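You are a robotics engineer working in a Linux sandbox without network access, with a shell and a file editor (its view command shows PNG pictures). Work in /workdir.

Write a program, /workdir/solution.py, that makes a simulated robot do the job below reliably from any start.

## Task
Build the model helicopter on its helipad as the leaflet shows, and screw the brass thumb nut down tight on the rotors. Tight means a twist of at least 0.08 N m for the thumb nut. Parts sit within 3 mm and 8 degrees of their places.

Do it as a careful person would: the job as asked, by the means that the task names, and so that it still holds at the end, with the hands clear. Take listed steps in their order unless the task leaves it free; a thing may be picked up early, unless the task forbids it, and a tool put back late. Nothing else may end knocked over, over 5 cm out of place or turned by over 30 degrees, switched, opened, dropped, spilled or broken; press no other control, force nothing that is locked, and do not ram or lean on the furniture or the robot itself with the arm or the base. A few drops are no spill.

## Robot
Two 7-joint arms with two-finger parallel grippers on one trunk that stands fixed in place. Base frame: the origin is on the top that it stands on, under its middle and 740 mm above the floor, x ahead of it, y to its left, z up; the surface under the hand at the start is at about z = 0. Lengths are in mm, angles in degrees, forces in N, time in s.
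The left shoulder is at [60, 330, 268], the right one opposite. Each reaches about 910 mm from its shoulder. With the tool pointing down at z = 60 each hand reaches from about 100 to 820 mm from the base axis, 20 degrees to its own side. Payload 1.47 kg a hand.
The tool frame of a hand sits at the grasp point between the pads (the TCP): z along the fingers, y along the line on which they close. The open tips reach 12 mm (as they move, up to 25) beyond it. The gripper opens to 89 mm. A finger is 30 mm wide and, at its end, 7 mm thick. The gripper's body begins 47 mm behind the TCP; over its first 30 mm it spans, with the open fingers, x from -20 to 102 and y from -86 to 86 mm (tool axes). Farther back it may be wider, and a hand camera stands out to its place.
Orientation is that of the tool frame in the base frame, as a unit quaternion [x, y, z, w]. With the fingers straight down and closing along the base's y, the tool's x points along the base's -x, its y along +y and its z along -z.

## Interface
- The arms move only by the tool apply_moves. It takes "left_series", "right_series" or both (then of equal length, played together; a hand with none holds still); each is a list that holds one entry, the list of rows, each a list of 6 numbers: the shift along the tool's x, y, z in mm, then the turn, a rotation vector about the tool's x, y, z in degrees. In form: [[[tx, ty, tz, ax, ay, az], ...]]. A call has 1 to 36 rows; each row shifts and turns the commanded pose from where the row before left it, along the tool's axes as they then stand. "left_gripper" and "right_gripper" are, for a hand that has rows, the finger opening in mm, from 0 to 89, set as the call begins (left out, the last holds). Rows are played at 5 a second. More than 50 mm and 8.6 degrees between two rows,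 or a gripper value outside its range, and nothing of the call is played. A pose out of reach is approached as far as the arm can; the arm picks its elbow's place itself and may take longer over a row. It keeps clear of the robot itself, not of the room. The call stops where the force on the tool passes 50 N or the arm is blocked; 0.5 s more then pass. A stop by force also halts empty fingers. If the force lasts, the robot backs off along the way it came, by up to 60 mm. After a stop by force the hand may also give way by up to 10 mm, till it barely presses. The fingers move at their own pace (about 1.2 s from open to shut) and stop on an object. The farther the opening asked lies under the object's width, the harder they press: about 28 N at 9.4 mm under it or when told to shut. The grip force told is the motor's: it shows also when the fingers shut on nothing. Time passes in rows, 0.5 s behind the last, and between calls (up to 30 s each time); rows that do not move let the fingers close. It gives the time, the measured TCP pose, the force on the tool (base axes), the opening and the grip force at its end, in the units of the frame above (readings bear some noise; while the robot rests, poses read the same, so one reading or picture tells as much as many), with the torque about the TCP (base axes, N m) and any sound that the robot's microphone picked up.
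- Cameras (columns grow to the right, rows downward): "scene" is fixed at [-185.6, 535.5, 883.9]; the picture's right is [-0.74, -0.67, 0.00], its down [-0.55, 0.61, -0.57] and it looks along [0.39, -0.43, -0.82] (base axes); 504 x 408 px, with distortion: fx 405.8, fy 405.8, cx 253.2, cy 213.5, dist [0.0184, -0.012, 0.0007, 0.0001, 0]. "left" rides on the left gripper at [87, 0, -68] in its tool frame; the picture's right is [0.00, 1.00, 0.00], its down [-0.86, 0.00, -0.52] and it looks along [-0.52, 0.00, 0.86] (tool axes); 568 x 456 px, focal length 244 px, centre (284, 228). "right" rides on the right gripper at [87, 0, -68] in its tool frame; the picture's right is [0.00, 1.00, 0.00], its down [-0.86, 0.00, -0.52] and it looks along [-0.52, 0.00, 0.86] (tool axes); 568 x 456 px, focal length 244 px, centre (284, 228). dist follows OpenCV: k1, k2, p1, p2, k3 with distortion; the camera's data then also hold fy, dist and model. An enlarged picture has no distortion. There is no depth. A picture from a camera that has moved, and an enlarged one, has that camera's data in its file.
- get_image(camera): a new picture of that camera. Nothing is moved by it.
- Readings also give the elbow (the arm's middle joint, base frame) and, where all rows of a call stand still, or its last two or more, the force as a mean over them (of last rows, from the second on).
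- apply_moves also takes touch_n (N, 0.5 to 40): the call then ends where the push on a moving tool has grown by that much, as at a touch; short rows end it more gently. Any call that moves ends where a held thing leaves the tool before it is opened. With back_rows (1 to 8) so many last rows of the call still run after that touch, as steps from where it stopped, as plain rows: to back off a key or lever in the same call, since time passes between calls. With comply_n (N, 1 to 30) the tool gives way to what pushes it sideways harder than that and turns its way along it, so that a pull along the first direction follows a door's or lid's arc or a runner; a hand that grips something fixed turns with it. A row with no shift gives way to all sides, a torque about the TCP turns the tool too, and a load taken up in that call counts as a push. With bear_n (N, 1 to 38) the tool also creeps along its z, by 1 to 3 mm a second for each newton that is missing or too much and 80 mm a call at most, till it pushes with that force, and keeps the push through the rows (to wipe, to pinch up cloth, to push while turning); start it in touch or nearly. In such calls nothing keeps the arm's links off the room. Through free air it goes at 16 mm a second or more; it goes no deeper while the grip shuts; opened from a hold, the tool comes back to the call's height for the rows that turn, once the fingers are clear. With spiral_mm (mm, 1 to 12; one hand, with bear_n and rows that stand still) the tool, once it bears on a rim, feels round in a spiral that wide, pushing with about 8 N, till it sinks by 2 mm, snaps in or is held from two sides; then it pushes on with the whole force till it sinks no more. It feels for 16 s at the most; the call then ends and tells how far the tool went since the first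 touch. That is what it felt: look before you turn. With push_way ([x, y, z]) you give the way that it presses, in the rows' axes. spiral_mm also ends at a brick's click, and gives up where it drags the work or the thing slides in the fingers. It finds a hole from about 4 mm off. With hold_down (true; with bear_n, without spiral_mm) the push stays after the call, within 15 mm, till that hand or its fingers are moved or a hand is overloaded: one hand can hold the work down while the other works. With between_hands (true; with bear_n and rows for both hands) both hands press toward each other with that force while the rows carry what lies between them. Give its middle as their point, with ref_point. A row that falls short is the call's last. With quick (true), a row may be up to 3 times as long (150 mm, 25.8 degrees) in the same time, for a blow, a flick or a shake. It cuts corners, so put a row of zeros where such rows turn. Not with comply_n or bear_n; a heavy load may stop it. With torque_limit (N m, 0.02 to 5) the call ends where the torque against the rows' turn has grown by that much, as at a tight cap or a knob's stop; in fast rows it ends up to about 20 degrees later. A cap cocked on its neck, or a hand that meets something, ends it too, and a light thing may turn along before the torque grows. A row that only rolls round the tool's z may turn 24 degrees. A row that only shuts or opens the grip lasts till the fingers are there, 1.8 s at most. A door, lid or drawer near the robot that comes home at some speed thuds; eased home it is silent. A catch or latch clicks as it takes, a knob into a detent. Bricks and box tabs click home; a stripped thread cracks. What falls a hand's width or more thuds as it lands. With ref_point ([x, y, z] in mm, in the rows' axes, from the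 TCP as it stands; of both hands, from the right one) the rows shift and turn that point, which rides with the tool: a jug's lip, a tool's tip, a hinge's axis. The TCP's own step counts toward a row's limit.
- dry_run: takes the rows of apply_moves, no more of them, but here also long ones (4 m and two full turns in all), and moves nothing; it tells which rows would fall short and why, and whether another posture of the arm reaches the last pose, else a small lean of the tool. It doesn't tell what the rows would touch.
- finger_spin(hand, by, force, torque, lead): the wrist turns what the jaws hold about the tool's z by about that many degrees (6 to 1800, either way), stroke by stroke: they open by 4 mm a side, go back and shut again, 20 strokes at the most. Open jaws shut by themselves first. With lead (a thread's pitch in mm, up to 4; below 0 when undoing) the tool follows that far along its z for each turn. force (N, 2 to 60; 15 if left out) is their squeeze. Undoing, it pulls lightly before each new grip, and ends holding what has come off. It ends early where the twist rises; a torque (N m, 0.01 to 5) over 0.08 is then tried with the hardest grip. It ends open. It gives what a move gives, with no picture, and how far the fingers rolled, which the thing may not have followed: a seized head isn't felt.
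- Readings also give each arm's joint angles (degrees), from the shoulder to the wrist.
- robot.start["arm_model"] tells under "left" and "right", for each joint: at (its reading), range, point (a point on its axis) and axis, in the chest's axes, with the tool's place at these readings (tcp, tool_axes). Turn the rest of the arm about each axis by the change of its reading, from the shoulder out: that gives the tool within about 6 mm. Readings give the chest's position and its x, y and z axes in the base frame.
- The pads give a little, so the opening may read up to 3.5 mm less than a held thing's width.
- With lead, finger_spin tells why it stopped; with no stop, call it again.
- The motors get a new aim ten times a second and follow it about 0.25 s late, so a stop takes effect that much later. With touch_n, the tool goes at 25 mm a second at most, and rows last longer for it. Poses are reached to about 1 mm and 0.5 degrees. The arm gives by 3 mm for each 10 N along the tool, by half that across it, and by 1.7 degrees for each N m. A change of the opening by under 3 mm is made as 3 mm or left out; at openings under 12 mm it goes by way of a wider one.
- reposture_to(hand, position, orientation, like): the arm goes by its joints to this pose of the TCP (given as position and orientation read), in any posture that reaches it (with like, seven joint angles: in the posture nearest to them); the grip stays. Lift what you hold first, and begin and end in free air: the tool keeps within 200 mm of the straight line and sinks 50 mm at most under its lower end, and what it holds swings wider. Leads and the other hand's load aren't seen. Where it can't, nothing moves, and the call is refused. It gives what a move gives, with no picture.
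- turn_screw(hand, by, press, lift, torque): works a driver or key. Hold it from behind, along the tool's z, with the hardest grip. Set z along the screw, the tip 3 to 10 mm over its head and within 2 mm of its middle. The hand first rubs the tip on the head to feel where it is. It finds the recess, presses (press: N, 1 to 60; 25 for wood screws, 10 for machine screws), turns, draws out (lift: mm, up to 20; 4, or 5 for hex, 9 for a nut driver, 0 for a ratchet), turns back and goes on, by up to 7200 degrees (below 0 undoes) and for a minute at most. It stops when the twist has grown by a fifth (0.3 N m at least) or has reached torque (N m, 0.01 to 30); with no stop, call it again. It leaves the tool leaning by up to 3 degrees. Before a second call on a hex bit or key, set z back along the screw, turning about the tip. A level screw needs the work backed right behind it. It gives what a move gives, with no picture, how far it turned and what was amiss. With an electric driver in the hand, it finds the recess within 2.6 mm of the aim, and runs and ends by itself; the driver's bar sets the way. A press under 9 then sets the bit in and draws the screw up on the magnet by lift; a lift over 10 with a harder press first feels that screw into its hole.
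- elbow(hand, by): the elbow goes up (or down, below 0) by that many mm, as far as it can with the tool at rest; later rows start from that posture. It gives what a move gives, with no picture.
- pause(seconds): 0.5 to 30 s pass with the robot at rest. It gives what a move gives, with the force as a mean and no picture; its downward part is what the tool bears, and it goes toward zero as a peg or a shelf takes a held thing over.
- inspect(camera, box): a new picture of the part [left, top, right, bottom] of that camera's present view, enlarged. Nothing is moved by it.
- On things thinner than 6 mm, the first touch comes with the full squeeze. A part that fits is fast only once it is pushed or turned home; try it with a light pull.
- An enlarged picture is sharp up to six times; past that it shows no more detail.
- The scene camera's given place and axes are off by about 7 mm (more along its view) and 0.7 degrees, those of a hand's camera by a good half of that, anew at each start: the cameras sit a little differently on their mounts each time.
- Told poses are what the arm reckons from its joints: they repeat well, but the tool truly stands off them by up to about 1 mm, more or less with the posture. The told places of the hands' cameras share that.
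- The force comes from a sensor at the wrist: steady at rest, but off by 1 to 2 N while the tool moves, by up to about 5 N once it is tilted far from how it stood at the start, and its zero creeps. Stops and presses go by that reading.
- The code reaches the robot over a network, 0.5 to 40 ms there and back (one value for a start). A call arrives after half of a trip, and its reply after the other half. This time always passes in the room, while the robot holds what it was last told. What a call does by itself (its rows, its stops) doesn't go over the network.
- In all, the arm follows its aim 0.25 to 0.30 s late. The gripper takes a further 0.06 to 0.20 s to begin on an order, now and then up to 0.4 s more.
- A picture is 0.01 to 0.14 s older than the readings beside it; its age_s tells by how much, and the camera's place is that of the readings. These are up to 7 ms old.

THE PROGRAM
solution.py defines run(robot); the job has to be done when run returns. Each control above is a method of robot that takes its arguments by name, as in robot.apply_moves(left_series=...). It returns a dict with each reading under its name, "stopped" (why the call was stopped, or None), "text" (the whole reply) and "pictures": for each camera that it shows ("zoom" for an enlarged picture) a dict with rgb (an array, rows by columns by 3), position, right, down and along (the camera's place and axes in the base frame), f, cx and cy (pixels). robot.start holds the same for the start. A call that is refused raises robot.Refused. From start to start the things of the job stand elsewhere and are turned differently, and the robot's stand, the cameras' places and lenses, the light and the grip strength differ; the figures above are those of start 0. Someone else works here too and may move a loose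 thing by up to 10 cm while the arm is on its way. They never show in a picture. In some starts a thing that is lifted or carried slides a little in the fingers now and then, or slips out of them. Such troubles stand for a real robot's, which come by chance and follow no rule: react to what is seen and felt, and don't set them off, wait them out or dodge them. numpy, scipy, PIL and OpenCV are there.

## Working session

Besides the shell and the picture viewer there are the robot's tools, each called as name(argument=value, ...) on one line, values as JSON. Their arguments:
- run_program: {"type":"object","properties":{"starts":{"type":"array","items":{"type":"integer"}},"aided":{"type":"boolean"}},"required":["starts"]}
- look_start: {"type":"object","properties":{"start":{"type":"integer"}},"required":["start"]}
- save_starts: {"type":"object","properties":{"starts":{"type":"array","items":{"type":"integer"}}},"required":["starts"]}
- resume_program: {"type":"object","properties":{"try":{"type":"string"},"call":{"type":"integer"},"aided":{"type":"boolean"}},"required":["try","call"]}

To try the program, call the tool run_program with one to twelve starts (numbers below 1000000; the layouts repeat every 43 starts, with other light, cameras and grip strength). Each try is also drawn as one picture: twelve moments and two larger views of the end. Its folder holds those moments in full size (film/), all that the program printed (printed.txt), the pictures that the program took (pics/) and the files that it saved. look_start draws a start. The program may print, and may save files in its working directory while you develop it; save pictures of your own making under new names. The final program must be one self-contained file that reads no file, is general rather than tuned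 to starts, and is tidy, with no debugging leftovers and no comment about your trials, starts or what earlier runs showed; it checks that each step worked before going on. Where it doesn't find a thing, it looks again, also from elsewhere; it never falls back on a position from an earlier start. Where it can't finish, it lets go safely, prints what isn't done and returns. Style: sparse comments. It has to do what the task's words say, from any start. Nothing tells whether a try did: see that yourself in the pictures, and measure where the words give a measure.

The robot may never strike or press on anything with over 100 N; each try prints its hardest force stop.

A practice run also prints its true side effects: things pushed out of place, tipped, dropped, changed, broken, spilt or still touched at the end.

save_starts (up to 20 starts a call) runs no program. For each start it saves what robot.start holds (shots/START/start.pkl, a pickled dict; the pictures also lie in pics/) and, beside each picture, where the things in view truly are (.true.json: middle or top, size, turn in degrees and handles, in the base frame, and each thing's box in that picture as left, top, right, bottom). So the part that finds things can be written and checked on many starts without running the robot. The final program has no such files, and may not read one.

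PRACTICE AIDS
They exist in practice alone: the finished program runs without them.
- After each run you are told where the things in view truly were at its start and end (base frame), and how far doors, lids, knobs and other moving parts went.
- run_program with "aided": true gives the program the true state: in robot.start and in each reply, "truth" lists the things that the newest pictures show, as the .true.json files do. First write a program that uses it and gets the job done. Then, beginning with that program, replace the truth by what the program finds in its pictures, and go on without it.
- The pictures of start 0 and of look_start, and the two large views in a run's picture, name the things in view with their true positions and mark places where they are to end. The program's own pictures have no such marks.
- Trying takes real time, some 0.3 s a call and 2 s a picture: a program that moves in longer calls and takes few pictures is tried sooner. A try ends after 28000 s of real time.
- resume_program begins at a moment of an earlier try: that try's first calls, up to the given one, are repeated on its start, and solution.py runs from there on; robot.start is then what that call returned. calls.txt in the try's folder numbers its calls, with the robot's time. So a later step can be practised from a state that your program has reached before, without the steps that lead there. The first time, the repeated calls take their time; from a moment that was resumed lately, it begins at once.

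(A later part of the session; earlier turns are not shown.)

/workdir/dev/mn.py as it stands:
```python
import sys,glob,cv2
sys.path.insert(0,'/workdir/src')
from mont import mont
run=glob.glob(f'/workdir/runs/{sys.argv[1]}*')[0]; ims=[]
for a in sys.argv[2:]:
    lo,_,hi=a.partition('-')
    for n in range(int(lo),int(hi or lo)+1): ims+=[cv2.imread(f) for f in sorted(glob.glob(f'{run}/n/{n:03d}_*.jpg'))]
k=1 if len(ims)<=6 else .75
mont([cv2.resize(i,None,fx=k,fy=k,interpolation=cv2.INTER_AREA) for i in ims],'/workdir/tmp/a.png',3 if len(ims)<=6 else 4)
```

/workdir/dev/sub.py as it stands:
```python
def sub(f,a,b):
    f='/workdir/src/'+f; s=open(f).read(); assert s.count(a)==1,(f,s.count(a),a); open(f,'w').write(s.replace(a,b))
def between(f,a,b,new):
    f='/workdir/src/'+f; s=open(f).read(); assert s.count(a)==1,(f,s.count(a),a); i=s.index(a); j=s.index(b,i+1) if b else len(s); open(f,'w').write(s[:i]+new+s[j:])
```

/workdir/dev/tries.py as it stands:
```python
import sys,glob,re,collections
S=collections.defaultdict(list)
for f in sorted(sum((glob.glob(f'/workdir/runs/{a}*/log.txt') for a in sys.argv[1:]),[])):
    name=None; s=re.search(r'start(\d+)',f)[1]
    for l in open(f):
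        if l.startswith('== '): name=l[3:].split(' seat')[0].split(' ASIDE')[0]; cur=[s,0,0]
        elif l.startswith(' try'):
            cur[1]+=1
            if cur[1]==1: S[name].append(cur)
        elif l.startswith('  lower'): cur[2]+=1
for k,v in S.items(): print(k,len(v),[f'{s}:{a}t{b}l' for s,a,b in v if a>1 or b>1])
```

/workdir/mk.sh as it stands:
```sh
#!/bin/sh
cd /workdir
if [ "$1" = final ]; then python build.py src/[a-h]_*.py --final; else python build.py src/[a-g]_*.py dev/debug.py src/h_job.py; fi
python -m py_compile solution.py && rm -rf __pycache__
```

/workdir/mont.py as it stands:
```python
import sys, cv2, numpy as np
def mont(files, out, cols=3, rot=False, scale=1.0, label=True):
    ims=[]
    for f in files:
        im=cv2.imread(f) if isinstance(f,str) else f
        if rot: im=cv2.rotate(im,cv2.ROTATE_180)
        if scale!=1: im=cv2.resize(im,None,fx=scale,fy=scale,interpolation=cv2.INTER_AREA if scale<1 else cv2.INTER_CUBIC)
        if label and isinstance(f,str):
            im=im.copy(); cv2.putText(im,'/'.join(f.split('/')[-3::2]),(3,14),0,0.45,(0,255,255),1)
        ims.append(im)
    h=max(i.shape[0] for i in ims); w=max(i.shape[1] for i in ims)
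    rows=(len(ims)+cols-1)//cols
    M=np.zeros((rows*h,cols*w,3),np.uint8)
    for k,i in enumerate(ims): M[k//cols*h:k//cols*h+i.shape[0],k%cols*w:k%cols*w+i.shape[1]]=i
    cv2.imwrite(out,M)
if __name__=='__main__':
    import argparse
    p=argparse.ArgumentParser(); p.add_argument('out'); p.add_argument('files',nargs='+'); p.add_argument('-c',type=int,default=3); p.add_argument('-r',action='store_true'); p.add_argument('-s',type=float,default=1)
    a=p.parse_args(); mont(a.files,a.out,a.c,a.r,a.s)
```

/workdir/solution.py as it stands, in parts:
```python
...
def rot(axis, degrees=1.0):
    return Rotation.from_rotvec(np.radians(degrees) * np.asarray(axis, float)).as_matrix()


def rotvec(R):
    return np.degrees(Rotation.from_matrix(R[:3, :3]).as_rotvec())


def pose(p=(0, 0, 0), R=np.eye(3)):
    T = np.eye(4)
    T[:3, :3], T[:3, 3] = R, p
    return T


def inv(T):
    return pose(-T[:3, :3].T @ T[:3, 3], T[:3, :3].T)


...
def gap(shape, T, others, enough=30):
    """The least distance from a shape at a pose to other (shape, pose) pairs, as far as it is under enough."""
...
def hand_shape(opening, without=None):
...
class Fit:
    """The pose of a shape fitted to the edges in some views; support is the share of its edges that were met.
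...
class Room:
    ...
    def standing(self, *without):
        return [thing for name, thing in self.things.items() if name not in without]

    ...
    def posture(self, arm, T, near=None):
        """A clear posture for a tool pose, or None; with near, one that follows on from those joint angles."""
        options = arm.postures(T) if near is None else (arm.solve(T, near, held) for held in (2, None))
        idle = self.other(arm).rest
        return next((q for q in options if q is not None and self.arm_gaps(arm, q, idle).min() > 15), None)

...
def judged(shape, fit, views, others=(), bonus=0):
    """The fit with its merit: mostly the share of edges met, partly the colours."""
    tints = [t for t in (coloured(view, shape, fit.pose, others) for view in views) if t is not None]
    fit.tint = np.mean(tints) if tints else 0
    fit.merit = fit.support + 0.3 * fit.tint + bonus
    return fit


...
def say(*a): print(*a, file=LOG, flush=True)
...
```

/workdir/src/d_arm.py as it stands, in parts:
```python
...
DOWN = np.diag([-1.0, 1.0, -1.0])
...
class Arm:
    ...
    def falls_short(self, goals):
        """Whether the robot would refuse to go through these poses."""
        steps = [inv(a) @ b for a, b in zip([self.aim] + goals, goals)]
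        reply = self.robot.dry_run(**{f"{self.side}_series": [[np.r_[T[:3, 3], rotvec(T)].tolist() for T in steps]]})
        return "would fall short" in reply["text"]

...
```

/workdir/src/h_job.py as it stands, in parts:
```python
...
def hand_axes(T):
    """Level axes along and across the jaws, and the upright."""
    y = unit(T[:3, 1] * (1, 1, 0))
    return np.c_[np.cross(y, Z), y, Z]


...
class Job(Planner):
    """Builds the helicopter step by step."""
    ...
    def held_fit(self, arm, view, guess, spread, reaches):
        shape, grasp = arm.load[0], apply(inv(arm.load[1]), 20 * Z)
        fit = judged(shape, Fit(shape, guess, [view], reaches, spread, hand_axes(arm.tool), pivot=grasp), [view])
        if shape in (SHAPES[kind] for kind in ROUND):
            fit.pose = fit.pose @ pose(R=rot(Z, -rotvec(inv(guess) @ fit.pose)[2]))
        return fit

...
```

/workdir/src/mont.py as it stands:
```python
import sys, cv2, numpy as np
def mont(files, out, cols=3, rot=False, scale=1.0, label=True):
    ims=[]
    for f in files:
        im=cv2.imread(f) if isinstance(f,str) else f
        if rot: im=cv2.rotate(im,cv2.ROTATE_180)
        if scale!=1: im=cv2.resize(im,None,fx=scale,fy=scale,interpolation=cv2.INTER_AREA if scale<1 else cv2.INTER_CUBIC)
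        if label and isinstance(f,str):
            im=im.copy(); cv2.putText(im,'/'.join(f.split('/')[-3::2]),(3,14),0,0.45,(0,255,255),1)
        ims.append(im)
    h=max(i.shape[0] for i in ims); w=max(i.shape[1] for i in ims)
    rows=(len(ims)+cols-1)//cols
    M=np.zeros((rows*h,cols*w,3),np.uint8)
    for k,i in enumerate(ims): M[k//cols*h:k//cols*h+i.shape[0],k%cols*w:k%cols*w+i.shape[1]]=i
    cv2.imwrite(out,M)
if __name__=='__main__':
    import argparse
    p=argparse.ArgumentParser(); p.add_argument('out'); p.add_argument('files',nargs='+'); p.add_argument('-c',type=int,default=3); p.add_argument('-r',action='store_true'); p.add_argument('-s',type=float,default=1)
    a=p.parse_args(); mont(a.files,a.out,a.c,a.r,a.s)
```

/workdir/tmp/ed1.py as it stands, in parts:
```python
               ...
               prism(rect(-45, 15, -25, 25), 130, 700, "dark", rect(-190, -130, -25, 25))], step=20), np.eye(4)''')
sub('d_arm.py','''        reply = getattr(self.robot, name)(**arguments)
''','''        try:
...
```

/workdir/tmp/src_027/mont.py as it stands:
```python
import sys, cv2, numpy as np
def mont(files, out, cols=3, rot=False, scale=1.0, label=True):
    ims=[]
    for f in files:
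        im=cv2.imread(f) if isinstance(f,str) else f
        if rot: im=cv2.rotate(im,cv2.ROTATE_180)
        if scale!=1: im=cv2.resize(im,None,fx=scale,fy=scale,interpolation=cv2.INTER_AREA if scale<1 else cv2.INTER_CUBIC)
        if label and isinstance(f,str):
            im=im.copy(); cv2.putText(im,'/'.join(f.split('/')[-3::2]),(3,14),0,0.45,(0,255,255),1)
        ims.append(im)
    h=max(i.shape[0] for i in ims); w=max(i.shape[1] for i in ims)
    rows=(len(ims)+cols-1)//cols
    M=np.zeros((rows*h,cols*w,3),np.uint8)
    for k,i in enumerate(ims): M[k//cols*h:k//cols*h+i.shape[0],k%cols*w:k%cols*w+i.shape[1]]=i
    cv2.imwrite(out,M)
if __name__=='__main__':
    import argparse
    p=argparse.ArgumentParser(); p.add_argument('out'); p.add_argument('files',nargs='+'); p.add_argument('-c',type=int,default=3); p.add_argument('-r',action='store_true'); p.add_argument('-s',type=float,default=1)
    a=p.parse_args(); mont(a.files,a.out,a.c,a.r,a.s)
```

run_program(starts=[12,13,14,15,16,17], aided=true)

```text
start 12: the program ran to its end; ended at 1078 s after 587 calls; force stops 0; side effects: none; picture: runs/033_start12/film.png
truly, at the start (base frame, mm): helipad middle [229.0, -56.0, 37.0], turned -102.0 degrees; landing gear middle [160.0, 229.0, 16.0], turned -29.0 degrees; cabin middle [302.0, 328.0, 63.0], turned -169.0 degrees; canopy middle [193.0, -387.0, 21.0], turned -179.0 degrees; tail boom middle [371.0, 177.0, 23.0], turned -180.0 degrees; tail fin middle [152.0, -362.0, 25.0], turned 10.0 degrees; engine cowl middle [423.0, -80.0, 16.0], turned 94.0 degrees; rotor middle [349.0, -25.0, 15.0], turned -90.0 degrees; rotor middle [335.0, -326.0, 15.0], turned 93.0 degrees; rotor spacer middle [257.0, 210.0, 14.0], turned 81.0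 degrees; thumb nut middle [279.0, -380.0, 15.0], turned -33.0 degrees; tray middle [160.0, -810.0, 15.0], turned -90.0 degrees; dabber middle [170.0, -960.0, 30.0], turned -90.0 degrees; helicopter leaflet middle [556.0, -45.0, 133.0], turned -90.0 degrees; helicopter project board middle [285.0, -45.0, 6.0], turned -90.0 degrees
truly, at the end (base frame, mm): helipad middle [229.0, -55.0, 37.0], turned -102.0 degrees; landing gear middle [219.0, -104.0, 34.0], turned 78.0 degrees; cabin middle [218.0, -107.0, 96.0], turned -102.0 degrees; canopy middle [209.0, -152.0, 70.0], turned -102.0 degrees; tail boom middle [239.0, -7.0, 77.0], turned -101.0 degrees; tail fin middle [152.0, -362.0, 25.0], turned 10.0 degrees; engine cowl middle [220.0, -100.0, 91.0], turned -102.0 degrees; rotor middle [349.0, -25.0, 15.0], turned -90.0 degrees; rotor middle [335.0, -326.0, 15.0], turned 93.0 degrees; rotor spacer middle [257.0, 210.0, 14.0], turned 81.0 degrees; thumb nut middle [279.0, -380.0, 15.0], turned -33.0 degrees
the left arm can't get down there; trying again
the right arm can't get down there; trying again
the left arm has no posture for that; trying again
the right arm can't get down there; trying again
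the right arm can't get down there; trying again
the left arm can't get down there; trying again
the right arm can't get down there; trying again
the left arm can't get down there; trying again
the right arm can't get down there; trying again
the right arm can't get down there; trying again
the left arm can't get down there; trying again
the right arm can't get down there; trying again
the left arm can't get down there; trying again
the right arm can't get down there; trying again
the right arm can't get down there; trying again
the left arm can't get down there; trying again
the right arm can't get down there; trying again
the left arm can't get down there; trying again
the right arm can't get down there; trying again
the right arm can't get down there; trying again
Not finished: the fin could not be got right. Still to do: fin, rotor, spacer, second rotor, nut, tightening the nut.

start 13: the program ran to its end; ended at 746 s after 519 calls; force stops 0; side effects: none; picture: runs/033_start13/film.png
truly, at the start (base frame, mm): helipad middle [239.0, -25.0, 37.0], turned 84.0 degrees; landing gear middle [235.0, 284.0, 16.0], turned 125.0 degrees; cabin middle [320.0, 305.0, 63.0], turned -91.0 degrees; canopy middle [256.0, -213.0, 21.0], turned 11.0 degrees; tail boom middle [452.0, 351.0, 20.0], turned 129.0 degrees; tail fin middle [180.0, -297.0, 22.0], turned 159.0 degrees; engine cowl middle [464.0, -233.0, 16.0], turned -59.0 degrees; rotor middle [432.0, 81.0, 15.0], turned 107.0 degrees; rotor middle [457.0, -309.0, 15.0], turned -6.0 degrees; rotor spacer middle [301.0, 154.0, 14.0], turned 95.0 degrees; thumb nut middle [460.0, -128.0, 15.0], turned -115.0 degrees; helicopter leaflet middle [611.0, -31.0, 133.0], turned -90.0 degrees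; helicopter project board middle [335.0, 3.0, 6.0], turned -91.0 degrees
truly, at the end (base frame, mm): helipad middle [239.0, -24.0, 37.0], turned 84.0 degrees; landing gear middle [244.0, 25.0, 34.0], turned -96.0 degrees; cabin middle [244.0, 28.0, 96.0], turned 85.0 degrees; canopy middle [249.0, 75.0, 70.0], turned 85.0 degrees; tail boom middle [234.0, -73.0, 77.0], turned 83.0 degrees; tail fin middle [227.0, -127.0, 97.0], turned 83.0 degrees; engine cowl middle [244.0, 22.0, 91.0], turned 85.0 degrees; rotor middle [244.0, 25.0, 106.0], turned 86.0 degrees; rotor middle [244.0, 25.0, 132.0], turned 86.0 degrees; rotor spacer middle [244.0, 25.0, 119.0], turned -16.0 degrees; thumb nut middle [244.0, 25.0, 146.0], turned 9.0 degrees
the canopy isn't seen in the fingers as it should be; trying again
the nut didn't come up with the hand; trying again
The helicopter is built and its nut is tight.

start 14: the program ran to its end; ended at 806 s after 559 calls; force stops 0; side effects: none; picture: runs/033_start14/film.png
truly, at the start (base frame, mm): helipad middle [244.0, -56.0, 37.0], turned 91.0 degrees; landing gear middle [208.0, 196.0, 16.0], turned -137.0 degrees; cabin middle [312.0, 288.0, 63.0], turned 176.0 degrees; tail boom middle [389.0, 215.0, 20.0], turned 175.0 degrees; tail fin middle [288.0, -259.0, 25.0], turned -12.0 degrees; engine cowl middle [353.0, -147.0, 16.0], turned -158.0 degrees; rotor middle [400.0, -1.0, 15.0], turned 68.0 degrees; rotor middle [445.0, -332.0, 15.0], turned -153.0 degrees; rotor spacer middle [351.0, 139.0, 14.0], turned 14.0 degrees; thumb nut middle [418.0, -231.0, 15.0], turned 86.0 degrees; helicopter leaflet middle [602.0, -8.0, 133.0], turned -89.0 degrees; helicopter project board middle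 [335.0, -45.0, 6.0], turned -90.0 degrees
truly, at the end (base frame, mm): helipad middle [244.0, -56.0, 37.0], turned 91.0 degrees; landing gear middle [243.0, -6.0, 34.0], turned 91.0 degrees; cabin middle [243.0, -3.0, 96.0], turned 92.0 degrees; canopy middle [241.0, 44.0, 70.0], turned 93.0 degrees; tail boom middle [245.0, -105.0, 77.0], turned 90.0 degrees; tail fin middle [244.0, -159.0, 97.0], turned 89.0 degrees; engine cowl middle [243.0, -10.0, 91.0], turned 92.0 degrees; rotor middle [243.0, -6.0, 106.0], turned -88.0 degrees; rotor middle [243.0, -6.0, 132.0], turned 93.0 degrees; rotor spacer middle [243.0, -6.0, 119.0], turned 13.0 degrees; thumb nut middle [243.0, -6.0, 146.0], turned 179.0 degrees
the canopy isn't seen in the fingers as it should be; trying again
the left arm was stopped: stopped (left hand): the held thing left the tool; the commanded pose is now the mea; trying again
the spacer isn't where it was; trying again
The helicopter is built and its nut is tight.

start 15: the program ran to its end; ended at 797 s after 562 calls; force stops 0; side effects: none; picture: runs/033_start15/film.png
truly, at the start (base frame, mm): helipad middle [256.0, -119.0, 37.0], turned -89.0 degrees; landing gear middle [219.0, 114.0, 16.0], turned 14.0 degrees; cabin middle [338.0, 233.0, 63.0], turned 94.0 degrees; canopy middle [212.0, -467.0, 21.0], turned -12.0 degrees; tail boom middle [205.0, 212.0, 20.0], turned -14.0 degrees; tail fin middle [361.0, -494.0, 25.0], turned 133.0 degrees; engine cowl middle [302.0, -397.0, 16.0], turned 129.0 degrees; rotor middle [389.0, -96.0, 15.0], turned -89.0 degrees; rotor middle [440.0, -316.0, 15.0], turned -108.0 degrees; rotor spacer middle [399.0, 45.0, 14.0], turned 122.0 degrees; thumb nut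 middle [360.0, -384.0, 15.0], turned 91.0 degrees; helicopter leaflet middle [604.0, -65.0, 133.0], turned -92.0 degrees; helicopter project board middle [324.0, -117.0, 6.0], turned -89.0 degrees
truly, at the end (base frame, mm): helipad middle [256.0, -119.0, 37.0], turned -89.0 degrees; landing gear middle [258.0, -169.0, 34.0], turned -89.0 degrees; cabin middle [258.0, -172.0, 96.0], turned -88.0 degrees; canopy middle [260.0, -218.0, 70.0], turned -87.0 degrees; tail boom middle [255.0, -70.0, 77.0], turned -90.0 degrees; tail fin middle [256.0, -16.0, 97.0], turned -90.0 degrees; engine cowl middle [257.0, -165.0, 91.0], turned -88.0 degrees; rotor middle [257.0, -168.0, 106.0], turned 93.0 degrees; rotor middle [257.0, -168.0, 132.0], turned -86.0 degrees; rotor spacer middle [257.0, -168.0, 119.0], turned 33.0 degrees; thumb nut middle [257.0, -169.0, 146.0], turned -25.0 degrees
the canopy isn't seen in the fingers as it should be; trying again
The helicopter is built and its nut is tight.

start 16: the program ran to its end; ended at 1477 s after 953 calls; force stops 0; side effects: none; picture: runs/033_start16/film.png
truly, at the start (base frame, mm): helipad middle [201.0, 65.0, 35.0], turned -118.0 degrees; landing gear middle [218.0, 301.0, 16.0], turned 51.0 degrees; cabin middle [315.0, 357.0, 63.0], turned -90.0 degrees; canopy middle [184.0, -191.0, 18.0], turned -94.0 degrees; tail boom middle [433.0, 369.0, 23.0], turned 78.0 degrees; tail fin middle [242.0, -119.0, 25.0], turned 104.0 degrees; engine cowl middle [297.0, -286.0, 16.0], turned -126.0 degrees; rotor middle [395.0, 130.0, 15.0], turned -79.0 degrees; rotor middle [457.0, -125.0, 15.0], turned 92.0 degrees; rotor spacer middle [484.0, 228.0, 6.0], turned 66.0 degrees; thumb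 nut middle [357.0, -224.0, 15.0], turned -165.0 degrees; helicopter project board middle [335.0, 55.0, 6.0], turned -90.0 degrees; helicopter leaflet middle [608.0, 41.0, 133.0], turned -89.0 degrees
truly, at the end (base frame, mm): helipad middle [206.0, 77.0, 36.0], turned -118.0 degrees; landing gear middle [182.0, 33.0, 31.0], turned 62.0 degrees; cabin middle [176.0, 30.0, 93.0], turned -117.0 degrees; canopy middle [156.0, -11.0, 65.0], turned -118.0 degrees; tail boom middle [134.0, 159.0, 12.0], turned -116.0 degrees; tail fin middle [265.0, 151.0, 35.0], turned -171.0 degrees; engine cowl middle [179.0, 36.0, 88.0], turned -118.0 degrees; rotor middle [395.0, 130.0, 15.0], turned -79.0 degrees; rotor middle [457.0, -125.0, 15.0], turned 92.0 degrees; rotor spacer middle [484.0, 228.0, 6.0], turned 66.0 degrees; thumb nut middle [357.0, -224.0, 15.0], turned -165.0 degrees
no way to take hold of the fin; trying again
no way to take hold of the fin; trying again
no way to take hold of the fin; trying again
no way to take hold of the fin; trying again
no way to take hold of the fin; trying again
no way to take hold of the fin; trying again
no way to take hold of the fin; trying again
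no way to take hold of the fin; trying again
no way to take hold of the fin; trying again
no way to take hold of the fin; trying again
no way to take hold of the fin; trying again
no way to take hold of the fin; trying again
no way to take hold of the fin; trying again
no way to take hold of the fin; trying again
no way to take hold of the fin; trying again
no way to take hold of the fin; trying again
no way to take hold of the fin; trying again
no way to take hold of the fin; trying again
no way to take hold of the fin; trying again
Not finished: the fin could not be got right. Still to do: fin, rotor, spacer, second rotor, nut, tightening the nut.

start 17: the program ran to its end; ended at 733 s after 497 calls; force stops 0; side effects: none; picture: runs/033_start17/film.png
truly, at the start (base frame, mm): helipad middle [211.0, -94.0, 37.0], turned -89.0 degrees; landing gear middle [146.0, 176.0, 16.0], turned 44.0 degrees; cabin middle [262.0, 297.0, 62.0], turned 67.0 degrees; canopy middle [232.0, -342.0, 21.0], turned -8.0 degrees; tail boom middle [343.0, 129.0, 21.0], turned -72.0 degrees; tail fin middle [310.0, -469.0, 25.0], turned -148.0 degrees; engine cowl middle [407.0, -91.0, 16.0], turned 143.0 degrees; rotor middle [344.0, -73.0, 15.0], turned -89.0 degrees; rotor middle [381.0, -331.0, 15.0], turned -107.0 degrees; rotor spacer middle [395.0, 244.0, 14.0], turned -2.0 degrees; thumb nut middle [254.0, -281.0, 15.0], turned 129.0 degrees; helicopter leaflet middle [558.0, -125.0, 133.0], turned -88.0 degrees; helicopter project board middle [279.0, -93.0, 6.0], turned -89.0 degrees
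truly, at the end (base frame, mm): helipad middle [211.0, -94.0, 37.0], turned -89.0 degrees; landing gear middle [212.0, -145.0, 34.0], turned 91.0 degrees; cabin middle [212.0, -147.0, 96.0], turned -88.0 degrees; canopy middle [213.0, -194.0, 70.0], turned -88.0 degrees; tail boom middle [211.0, -45.0, 77.0], turned -90.0 degrees; tail fin middle [211.0, 9.0, 97.0], turned -90.0 degrees; engine cowl middle [211.0, -141.0, 91.0], turned -88.0 degrees; rotor middle [212.0, -144.0, 106.0], turned 92.0 degrees; rotor middle [212.0, -144.0, 132.0], turned -88.0 degrees; rotor spacer middle [212.0, -144.0, 119.0], turned -87.0 degrees; thumb nut middle [212.0, -144.0, 146.0], turned 133.0 degrees
The helicopter is built and its nut is tight.
```

```bash
cd /workdir && cat > dev/sum.sh <<'E'
#!/bin/bash
for d in $(ls -d /workdir/runs/$1_start* | sort -V); do echo "--- $(basename $d)"; grep -E "^!!|TRUTH|skew|tail|ASIDE|feel|SLID|examine 0\.[0-8]|sits 0" $d/log.txt | sed 's/np.float64//g' | cut -c1-${2:-150}; done
python /workdir/dev/tries.py $1
E
chmod +x dev/sum.sh; dev/sum.sh 033
```

```text
--- 033_start12
#33 SLID 0.71 canopy s0.94 c0.79 n187 d[-0.2 -1.   0.4] r[-5.6 -0.4 -4.1]
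#35 SLID 0.65 canopy s0.75 c0.61 n182 d[ 5.3 -0.1 -4.3] r[ 0.3 -0.8  0.5]
!! the left arm can't get down there
!! the right arm can't get down there
== fin ASIDE l c124/72 w6+16 lean 40>29 s8 d2.2 at [ 151.7 -362.6    8. ] 393.4
!! the left arm has no posture for that
== fin ASIDE r c171/84 w6+16 lean 50>32 s-8 d0.7 at [ 151.8 -362.6    8. ] 412.9
!! the right arm can't get down there
== fin ASIDE r c136/72 w6+16 lean 40>29 s8 d2.2 at [ 151.8 -362.2    8. ] 447.5
!! the right arm can't get down there
!! the left arm can't get down there
!! the right arm can't get down there
== fin ASIDE l c381/120 w6+16 lean 41>29 s11 d2.2 at [ 151.8 -362.6    8. ] 554.4
!! the left arm can't get down there
== fin ASIDE r c380/84 w6+16 lean 50>32 s-8 d0.7 at [ 152.1 -362.2    8. ] 594.8
!! the right arm can't get down there
== fin ASIDE r c421/120 w6+16 lean 41>29 s11 d2.2 at [ 151.4 -362.2    8. ] 640.9
!! the right arm can't get down there
!! the left arm can't get down there
!! the right arm can't get down there
== fin ASIDE l c591/120 w6+16 lean 41>29 s11 d2.2 at [ 151.7 -362.6    8. ] 756.4
!! the left arm can't get down there
== fin ASIDE r c590/84 w6+16 lean 50>32 s-8 d0.7 at [ 152.1 -362.3    8. ] 794.8
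!! the right arm can't get down there
== fin ASIDE r c632/120 w6+16 lean 41>29 s11 d2.2 at [ 151.2 -362.2    8. ] 844.3
!! the right arm can't get down there
!! the left arm can't get down there
!! the right arm can't get down there
== fin ASIDE l c802/120 w6+16 lean 41>29 s11 d2.2 at [ 151.6 -362.5    8. ] 961.0
!! the left arm can't get down there
== fin ASIDE r c799/84 w6+16 lean 50>32 s-8 d0.7 at [ 152.3 -362.1    8. ] 1001.4
!! the right arm can't get down there
== fin ASIDE r c842/120 w6+16 lean 41>29 s11 d2.2 at [ 151.3 -362.3    8. ] 1051.7
!! the right arm can't get down there
TRUTH 10 gear 0.3/0; cabin 0.5/0; canopy 1.2/0; boom 0.6/1; fin 426.0/112; cowl 0.8/0; rotor 177.9/12; rotor 266.9/15; spacer 333.5/0; nut 311.4/0 clo
--- 033_start13
!! the canopy isn't seen in the fingers as it should be
#49 SLID 0.43 cowl s0.85 c0.70 n165 d[ 0.5  0.  -3.5] r[ 0.3 -0.5  0.1]
#59 SLID 0.76 fin s0.93 c0.59 n51 d[ 2.9 -0.  -2.3] r[-0.1  0.3 -0.2]
tail 0.3
  feel 0.1 [-0.5  0.2] stopped in row 3 (left hand): it sank and bears again, or is held from two sides; the commanded pose is now the measured one
  feel 0.9 [0.7 1.2] stopped in row 3 (right hand): it sank and bears again, or is held from two sides; the commanded pose is now the measured one
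  feel 0.6 [-1.3 -0.3] stopped in row 3 (right hand): it sank and bears again, or is held from two sides; the commanded pose is now the measured one
!! the nut didn't come up with the hand
skew [(0.9), (0.1)]
#116 sits 0.96 rotor s0.68 c0.75 n357 [0.63, 0.78] d[-0.6 -0.2  0.3] r[0.8 0.3 1.5]
skew [(1.5), (1.8)]
TRUTH 10 gear 0.8/0; cabin 1.2/1; canopy 0.8/1; boom 0.7/-1; fin 1.3/-1; cowl 0.4/1; rotor 1.0/2; d rotor 1.1/2; spacer 1.1/0; nut 1.1/0 clock 745.6
--- 033_start14
!! the canopy isn't seen in the fingers as it should be
tail 0.9
#69 SLID 0.84 rotor s0.95 c0.38 n172 d[-1.4  0.1  3.2] r[-0.4 -0.5  0.9]
  feel 1.5 [-0.5 -1.2] None
!! the left arm was stopped: stopped (left hand): the held thing left the tool; the commanded pose is now the measured one
== spacer ASIDE l c60/9 w16+16 lean 12>38 s4 d1.5 at [282.4  75.   34.1] 433.3
!! the spacer isn't where it was
#81 sits 0.57 spacer s0.27 c0.80 n205 [0.29, 0.25] d[-0.2 -0.4 -1.1] r[ 0.5  0.  -3.5]
#82 examine 0.67 spacer s0.33 c0.98 n231 [0.34, 0.31] at [282.6  72.9  34. ] tilt 90
skew [(-0.2), (0.1)]
#119 sits 0.99 rotor s0.79 c0.46 n431 [0.92, 0.74] d[0.1 0.1 0.1] r[-1.6 -0.4  2.7]
skew [(2.7), (2.1)]
TRUTH 10 gear 0.3/0; cabin 0.6/1; canopy 1.4/2; boom 0.5/-1; fin 1.6/-2; cowl 0.6/1; rotor 0.6/1; d rotor 0.6/2; spacer 0.6/0; nut 0.2/0 clock 805.9
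--- 033_start15
#9 sits 0.99 gear s0.71 c0.73 n421 d[-0.  -0.1  0.3] r[ 0.1 -0.2 -0.1]
#33 SLID 0.78 canopy s0.86 c0.78 n158 d[ 0.8 -0.1 -2.3] r[-0.   5.2  0.1]
#35 SLID 0.32 canopy s0.49 c0.47 n188 d[ 7.4 -1.4 -2.3] r[ -1.2 -10.1  -1. ]
!! the canopy isn't seen in the fingers as it should be
tail 1.8
tail 1.8
tail 1.3
skew [(-0.5), (0.0)]
#127 sits 0.87 rotor s0.67 c0.45 n418 [0.22, 0.76] d[0.  0.1 0.2] r[ 0.1 -0.1  1.1]
skew [(-0.5), (2.5)]
TRUTH 10 gear 0.7/0; cabin 0.9/1; canopy 1.9/2; boom 0.9/-1; fin 3.1/-1; cowl 0.4/1; rotor 1.3/2; d rotor 1.4/3; spacer 1.4/0; nut 0.5/0 clock 797.1
--- 033_start16
#22 SLID 0.84 boom s0.96 c0.44 n105 d[ 1.5 -0.  -2. ] r[ 0.1 -1.2 -0. ]
#34 SLID 0.63 canopy s0.71 c0.54 n182 d[ 5.6  0.1 -5.1] r[ 0.4 -0.2 -0.2]
#36 SLID 0.60 canopy s0.69 c0.60 n178 d[ 4.9  0.2 -3.6] r[-2.   2.3 -0.6]
#43 SLID 0.57 cowl s0.88 c0.62 n167 d[-0.6  0.1 -1.8] r[-0.1  1.   0.1]
#65 sits 0.39 fin s0.29 c0.12 n165 d[-0.  -0.3  0.2] r[ 0.5  0.  -2.4]
#68 sits 0.24 fin s0.14 c0.16 n309 [0.13, 0.14] d[ 0.1 -0.2  0.2] r[ 0.1 -0.   0.7]
!! no way to take hold of the fin
#72 sits 0.21 fin s0.12 c0.09 n281 [0.09, 0.16] d[-0.1 -0.2 -0.1] r[ 0.3 -0.1  0.5]
!! no way to take hold of the fin
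#77 sits 0.22 fin s0.10 c0.22 n303 [0.09, 0.12] d[ 0.6  0.2 -0.5] r[-0.3  0.4  2.4]
!! no way to take hold of the fin
#82 sits 0.24 fin s0.12 c0.21 n301 [0.1, 0.13] d[ 0.5  0.4 -0.6] r[-0.4  0.3  1.6]
!! no way to take hold of the fin
#87 sits 0.21 fin s0.09 c0.19 n293 [0.06, 0.12] d[ 0.5  0.4 -0.5] r[-0.1  0.4  0.5]
!! no way to take hold of the fin
#92 sits 0.21 fin s0.09 c0.19 n292 [0.08, 0.1] d[ 0.6  0.1 -0.5] r[ 0.1  0.5 -0.1]
!! no way to take hold of the fin
#97 sits 0.28 fin s0.15 c0.25 n333 [0.18, 0.11] d[-0.1 -0.3  0.2] r[ 0.7  0.3 -0.9]
!! no way to take hold of the fin
#102 sits 0.21 fin s0.09 c0.20 n300 [0.08, 0.1] d[ 0.5  0.5 -0.7] r[-0.3  0.2 -0.9]
!! no way to take hold of the fin
#107 sits 0.18 fin s0.07 c0.18 n276 [0.06, 0.08] d[ 0.1  0.2 -0. ] r[-0.3 -0.1  0.3]
!! no way to take hold of the fin
#112 sits 0.26 fin s0.13 c0.24 n322 [0.16, 0.08] d[-0.1  0.2  0.1] r[-0.1 -0.1 -1.6]
!! no way to take hold of the fin
#117 sits 0.25 fin s0.12 c0.24 n308 [0.16, 0.08] d[ 0.   0.2 -0. ] r[-0.3 -0.1 -0.4]
!! no way to take hold of the fin
#122 sits 0.26 fin s0.13 c0.24 n370 [0.16, 0.1] d[0.2 0.3 0.1] r[-0.5  0.1 -0.3]
!! no way to take hold of the fin
#127 sits 0.26 fin s0.13 c0.24 n380 [0.16, 0.1] d[0.  0.3 0.2] r[-0.5 -0.3 -0.5]
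!! no way to take hold of the fin
#132 sits 0.26 fin s0.12 c0.24 n311 [0.16, 0.09] d[ 0.1  0.4 -0. ] r[-0.6 -0.   0.1]
!! no way to take hold of the fin
#137 sits 0.27 fin s0.14 c0.24 n300 [0.17, 0.1] d[ 0.1  0.1 -0.1] r[-0.4 -0.1  2.7]
!! no way to take hold of the fin
#142 sits 0.26 fin s0.13 c0.24 n301 [0.16, 0.09] d[ 0.1  0.1 -0.1] r[-0.4 -0.1  0. ]
!! no way to take hold of the fin
#147 sits 0.26 fin s0.13 c0.24 n299 [0.17, 0.09] d[ 0.1  0.3 -0.2] r[-0.6 -0.2  1.5]
!! no way to take hold of the fin
#152 sits 0.26 fin s0.12 c0.24 n299 [0.17, 0.08] d[ 0.1  0.1 -0.2] r[-0.3 -0.1  1.1]
!! no way to take hold of the fin
#157 sits 0.27 fin s0.14 c0.24 n303 [0.17, 0.1] d[ 0.2  0.3 -0.1] r[-0.6 -0.1  2.3]
!! no way to take hold of the fin
TRUTH 10 gear 0.6/0; cabin 1.2/1; canopy 0.8/0; boom 120.3/2; fin 68.3/-53/TILT; cowl 1.9/0; rotor 253.9/39; rotor 332.5/30; spacer 380.4/0; nut 339.2
--- 033_start17
  feel -0.1 [-0.8  0.6] stopped in row 3 (left hand): it sank and bears again, or is held from two sides; the commanded pose is now the measured one
tail 1.2
  feel 0.1 [1.2 1.4] stopped in row 3 (left hand): it sank and bears again, or is held from two sides; the commanded pose is now the measured one
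#109 sits 0.98 rotor s0.70 c0.72 n411 [0.79, 0.61] d[0.  0.3 0.2] r[-0.6  0.4  0.3]
#111 sits 0.99 second rotor s0.77 c0.53 n667 [0.72, 0.82] d[-0.  -0.1  0.4] r[-0.  -1.2  0.3]
skew [(0.3), (0.3)]
skew [(1.2), (0.9)]
TRUTH 10 gear 1.0/0; cabin 0.7/1; canopy 0.7/1; boom 1.0/-1; fin 1.8/-1; cowl 1.2/1; rotor 0.7/1; d rotor 0.8/1; spacer 0.8/0; nut 0.8/0 clock 732.8
gear 6 []
cabin 6 ['15:2t2l', '17:2t2l']
boom 6 []
canopy 7 ['12:3t3l', '16:5t4l']
cowl 6 ['15:2t2l', '16:4t4l', '17:2t2l']
fin 5 ['16:3t4l']
rotor 4 ['15:2t2l', '17:3t3l']
spacer 4 ['15:2t2l', '17:2t2l']
second rotor 4 []
nut 4 ['17:2t2l']
```

```bash
cd /workdir && sed -n '/== canopy/,/#66 /p' runs/033_start16/log.txt | cut -c1-140 | grep -v follow; head -3 runs/033_start16/log.txt; python dev/mn.py 033_start16 31-40 57-65
```

```text
== canopy seat l c54/39 w42+16 lean 5>4 s0 d4.5 at [ 187.4 -191.     5.6] 199.6
grip canopy [-0.2 -0.1  0.1] 42.4 41.5
#31 gripped canopy s0.83 c0.51 n190 d[ 0.  -0.2  0.1] r[10.2  0.9 -1.2]
#32 held canopy s0.93 c0.66 n190 d[-0.  0. -0.] r[0.6 0.1 0.2]
#33 pad  s0.88 c0.00 n518 d[-0.3 -0.7  0.4] r[ 0.2 -0.2 -0. ]
#34 SLID 0.63 canopy s0.71 c0.54 n182 d[ 5.6  0.1 -5.1] r[ 0.4 -0.2 -0.2]
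#35 pad  s0.87 c0.00 n896 [0.88, 0.87] d[-0.   0.1 -0. ] r[ 0.  0. -0.]
 try 0 [ 1.2  3.8 -0. ] stopped in row 1 (left hand): the force on the tool changed 
#36 SLID 0.60 canopy s0.69 c0.60 n178 d[ 4.9  0.2 -3.6] r[-2.   2.3 -0.6]
#37 pad  s0.85 c0.00 n1272 [0.86, 0.86, 0.81] d[ 0.2  0.2 -0.1] r[-0.1 -0.   0. ]
 try 1 [ 4.2  8.5 -0. ] stopped in row 2 (left hand): the force on the tool changed 
 try 2 [ 0.2  1.6 -0. ] None
  lower 8.1 [-0.8 -1.1  0.5] [-1.9 -4.1] stopped in row 5
 try 3 [ 0.1  1.9 -0. ] None
  lower 6.7 [-0.8 -1.3  0.4] [-0.8 -3.6] stopped in row 5
 try 4 [ 0.6 -0.4 -0. ] None
  lower 4.4 [-1.2 -3.5  0.6] [-0.6 -1.5] stopped in row 6
  lower -5.1 [-3.7 -0.8  2.6] [-0.7  2.1] no stop
#38 pad  s0.64 c0.00 n377 d[2.  8.2 0.5] r[ 2.1 -0.9 -0.4]
#39 sits 1.11 canopy s0.88 c0.58 n114 d[ 1.   0.8 -1.2] r[-0.7  1.4 -0.8]
checkpoint canopy 248.1 cpu 26
== cowl seat l c20/2 w34+16 lean 0>5 s0 d6.0 at [ 296.5 -285.7    8. ] 248.1
grip cowl [-0.2 -0.3 -0.4] 34.1 34
#42 gripped cowl s0.88 c0.52 n167 d[0.4 0.  0.4] r[-0.2  0.1 -0.1]
#43 SLID 0.57 cowl s0.88 c0.62 n167 d[-0.6  0.1 -1.8] r[-0.1  1.   0.1]
#44 pad  s0.72 c0.00 n529 d[ 0.4  1.6 -0.3] r[-0.2 -0.  -0. ]
#45 held cowl s0.84 c0.64 n166 d[-0. -0. -0.] r[ 0.  -0.3 -0.1]
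#46 pad  s0.77 c0.00 n989 [0.75, 0.78] d[ 0.3  0.3 -0.2] r[-0.3  0.2  0.1]
 try 0 [-0.2  0.3  0. ] None
  lower 68.6 [-0.2  0.1  0.7] [-5.8 -2.7] stopped in row 3
#47 held cowl s0.86 c0.65 n166 d[ 0.1  0.1 -0. ] r[-0.1  0.1  0.3]
#48 pad  s0.80 c0.00 n1482 [0.78, 0.81, 0.82] d[ 0.2  0.5 -0. ] r[-0.5  0.2 -0.1]
 try 1 [-0.2  0.1 -0. ] None
  lower 68.5 [ 0.1 -0.2  0.8] [-5.1 -1.2] stopped in row 4
 try 2 [ 0.1 -0.2 -0. ] None
  lower 68.7 [ 0.  -0.4  0.6] [-5.2 -1.7] stopped in row 4
 try 3 [-0.4 -0.6  0. ] None
  lower 1.0 [-0.4  0.4  1.4] [-0.4 -0.4] stopped in row 2
#49 pad  s0.73 c0.00 n515 d[-0.5 -0.9  0.5] r[ 0.8 -0.4 -0.3]
#50 sits 1.26 cowl s0.95 c0.82 n162 d[ 0.5  1.6 -1. ] r[-2.2  0.9  0. ]
checkpoint cowl 293.1 cpu 28
== fin seat r c18/1 w14+16 lean 0>5 s0 d4.5 at [ 240.7 -118.9    8. ] 293.1
grip fin [ 0.1  0.5 -0.1] 14.0 14
#53 gripped fin s0.90 c0.69 n88 d[0.4 0.2 0.1] r[-0.1 -0.3  0.2]
#54 held fin s0.83 c0.70 n88 d[ 0. -0.  0.] r[-0.   0.  -0.1]
#55 pad  s0.85 c0.00 n273 d[ 0.9  0.7 -1.7] r[-1.4  0.9  0.2]
#56 boom boom s0.35 c0.00 n237 d[ 0.1 -0.2  0. ] r[ 0.1  0.  -0.1]
#57 held fin s0.82 c0.71 n88 d[-0.2 -0.   0. ] r[-0.1  0.3 -0.1]
#58 pad  s0.85 c0.00 n503 [0.85, 0.84] d[ 0.1 -0.   0.1] r[-0.1  0.1  0. ]
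#59 boom boom s0.48 c0.00 n96 d[-0.8  0.2  0.1] r[ 0.1 -0.2 -0.1]
 try 0 [ 0.2  0.8 -0. ] None
  lower 9.3 [0.3 0.4 2.7] [-0.1  0.1] stopped in row 5
#60 held fin s0.82 c0.69 n88 d[-0.1 -0.   0. ] r[0. 0. 0.]
#61 pad  s0.84 c0.00 n736 [0.86, 0.84, 0.82] d[0.1 0.  0.2] r[-0.1  0.1  0. ]
#62 boom boom s0.50 c0.00 n93 d[-0.7  0.4  0. ] r[-0.  -0.1  0.2]
 try 1 [ 0.8 -0.   0. ] None
  lower 8.2 [0.3 0.4 2.6] [-0.4  0.5] stopped in row 5
 try 2 [0.9 1.5 0. ] None
  lower 5.9 [ 0.  -0.4  0.2] [-0.8 -1.3] stopped in row 5
  lower -3.9 [ 0.1 -0.3  0.3] [-1.3 -0.6] no stop
#63 pad  s0.78 c0.00 n317 d[-0.2  0.3 -0.1] r[ 0.1 -0.1  0. ]
#64 boom boom s0.15 c0.00 n183 d[ 0.3 -0.1  0. ] r[ 0.   0.  -0.2]
#65 sits 0.39 fin s0.29 c0.12 n165 d[-0.  -0.3  0.2] r[ 0.5  0.  -2.4]
#66 pad  s0.92 c0.00 n265 [0.92, 0.91] d[-0.   0.3 -0.2] r[ 0.  -0.1 -0. ]
{'rotor': 1.21, 'second rotor': 1.18, 'cabin': 1.12, 'boom': 1.0, 'gear': 1.09, 'cowl': 1.08, 'canopy': 1.02, 'fin': 1.12, 'nut': 1.14, 'spacer': 1.05} [202.9  65.4   6.5] [-2.   3.7 57.1]
checkpoint helipad 65.5 cpu 16
== gear seat r c11/1 w54+16 lean 0>4 s0 d4.5 at [217.4 301.4   8. ] 65.5
```

View /workdir/tmp/a.png

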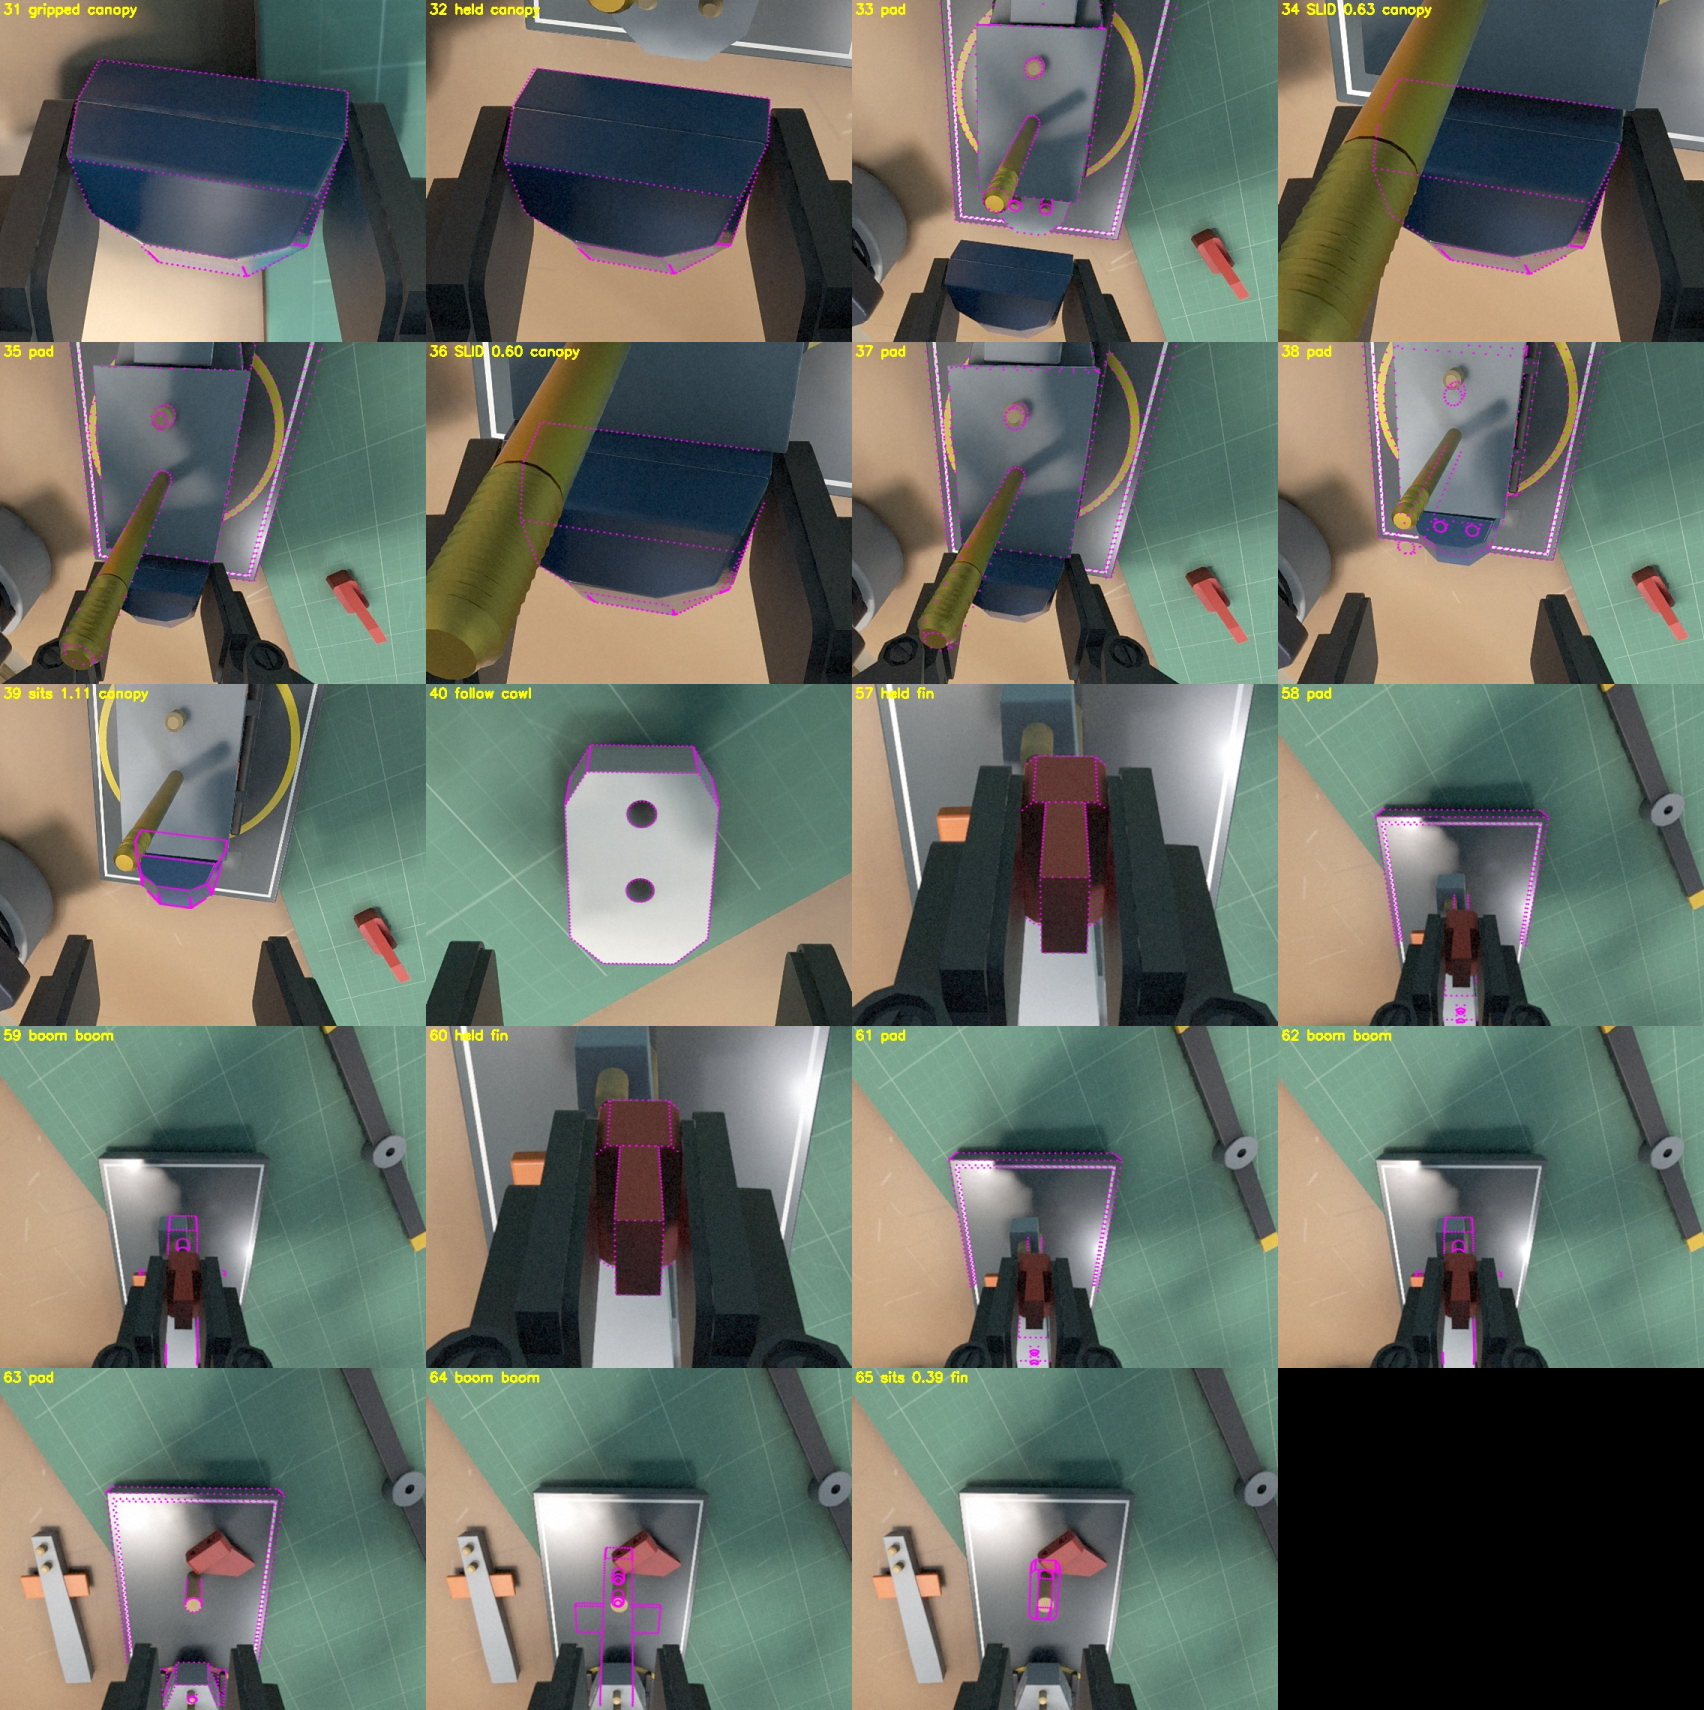

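```bash
cd /workdir && grep -h "lower -[2-9]" runs/02[5-9]*/log.txt runs/03*/log.txt | cut -c1-80 | head -20; python - <<'E'
import sys; sys.path.insert(0,'dev')
from sub import *
sub('h_job.py',"""        fit = judged(shape, Fit(shape, guess, [view], reaches, spread, hand_axes(arm.tool), pivot=grasp), [view])
""","""        others = self.standing("board")
        fit = judged(shape, Fit(shape, guess, [view], reaches, spread, hand_axes(arm.tool), others, pivot=grasp), [view], others)
""")
sub('d_arm.py','''        return "would fall short" in reply["text"]''','''        if "would fall short" in reply["text"]: say("dry", reply["text"][:600])  #DEV
        return "would fall short" in reply["text"]''')
E
./mk.sh; cat >> solution.py <<'E'

def run(robot):
    job = Job(robot); at = np.array([152, -362, 30.])
    for arm in job.arms:
        for lean, way, yaw in [(0, 0, 0), (0, 0, 180), (30, 0, 0), (30, 0, 180), (50, 0, 0), (50, 0, 180), (50, 60, 0), (50, 60, 90), (50, 60, 180), (50, -60, 180), (70, 90, 180), (70, -90, 180)]:
            R = rot(rot(Z, way) @ Y, lean) @ rot(Z, yaw + way) @ DOWN; T = pose(at - R @ Z * 24, R)
            D = inv(arm.tool) @ T; t0 = time.time()
            r = robot.dry_run(**{f"{arm.side}_series": [[np.r_[D[:3, 3], rotvec(D)].tolist()]]})
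            say(arm.side, lean, way, yaw, "mine", job.posture(arm, T) is not None, "%.0f" % gap(hand_shape(20), T, job.plinths, 90), "t%.1f" % (time.time() - t0), r["text"][:420])
E
```

```text
  lower -3.0 [-1.1 -4.8  1.1] [-1.6 -3.4] no stop
  lower -5.1 [-3.7 -0.8  2.6] [-0.7  2.1] no stop
  lower -3.9 [ 0.1 -0.3  0.3] [-1.3 -0.6] no stop
```

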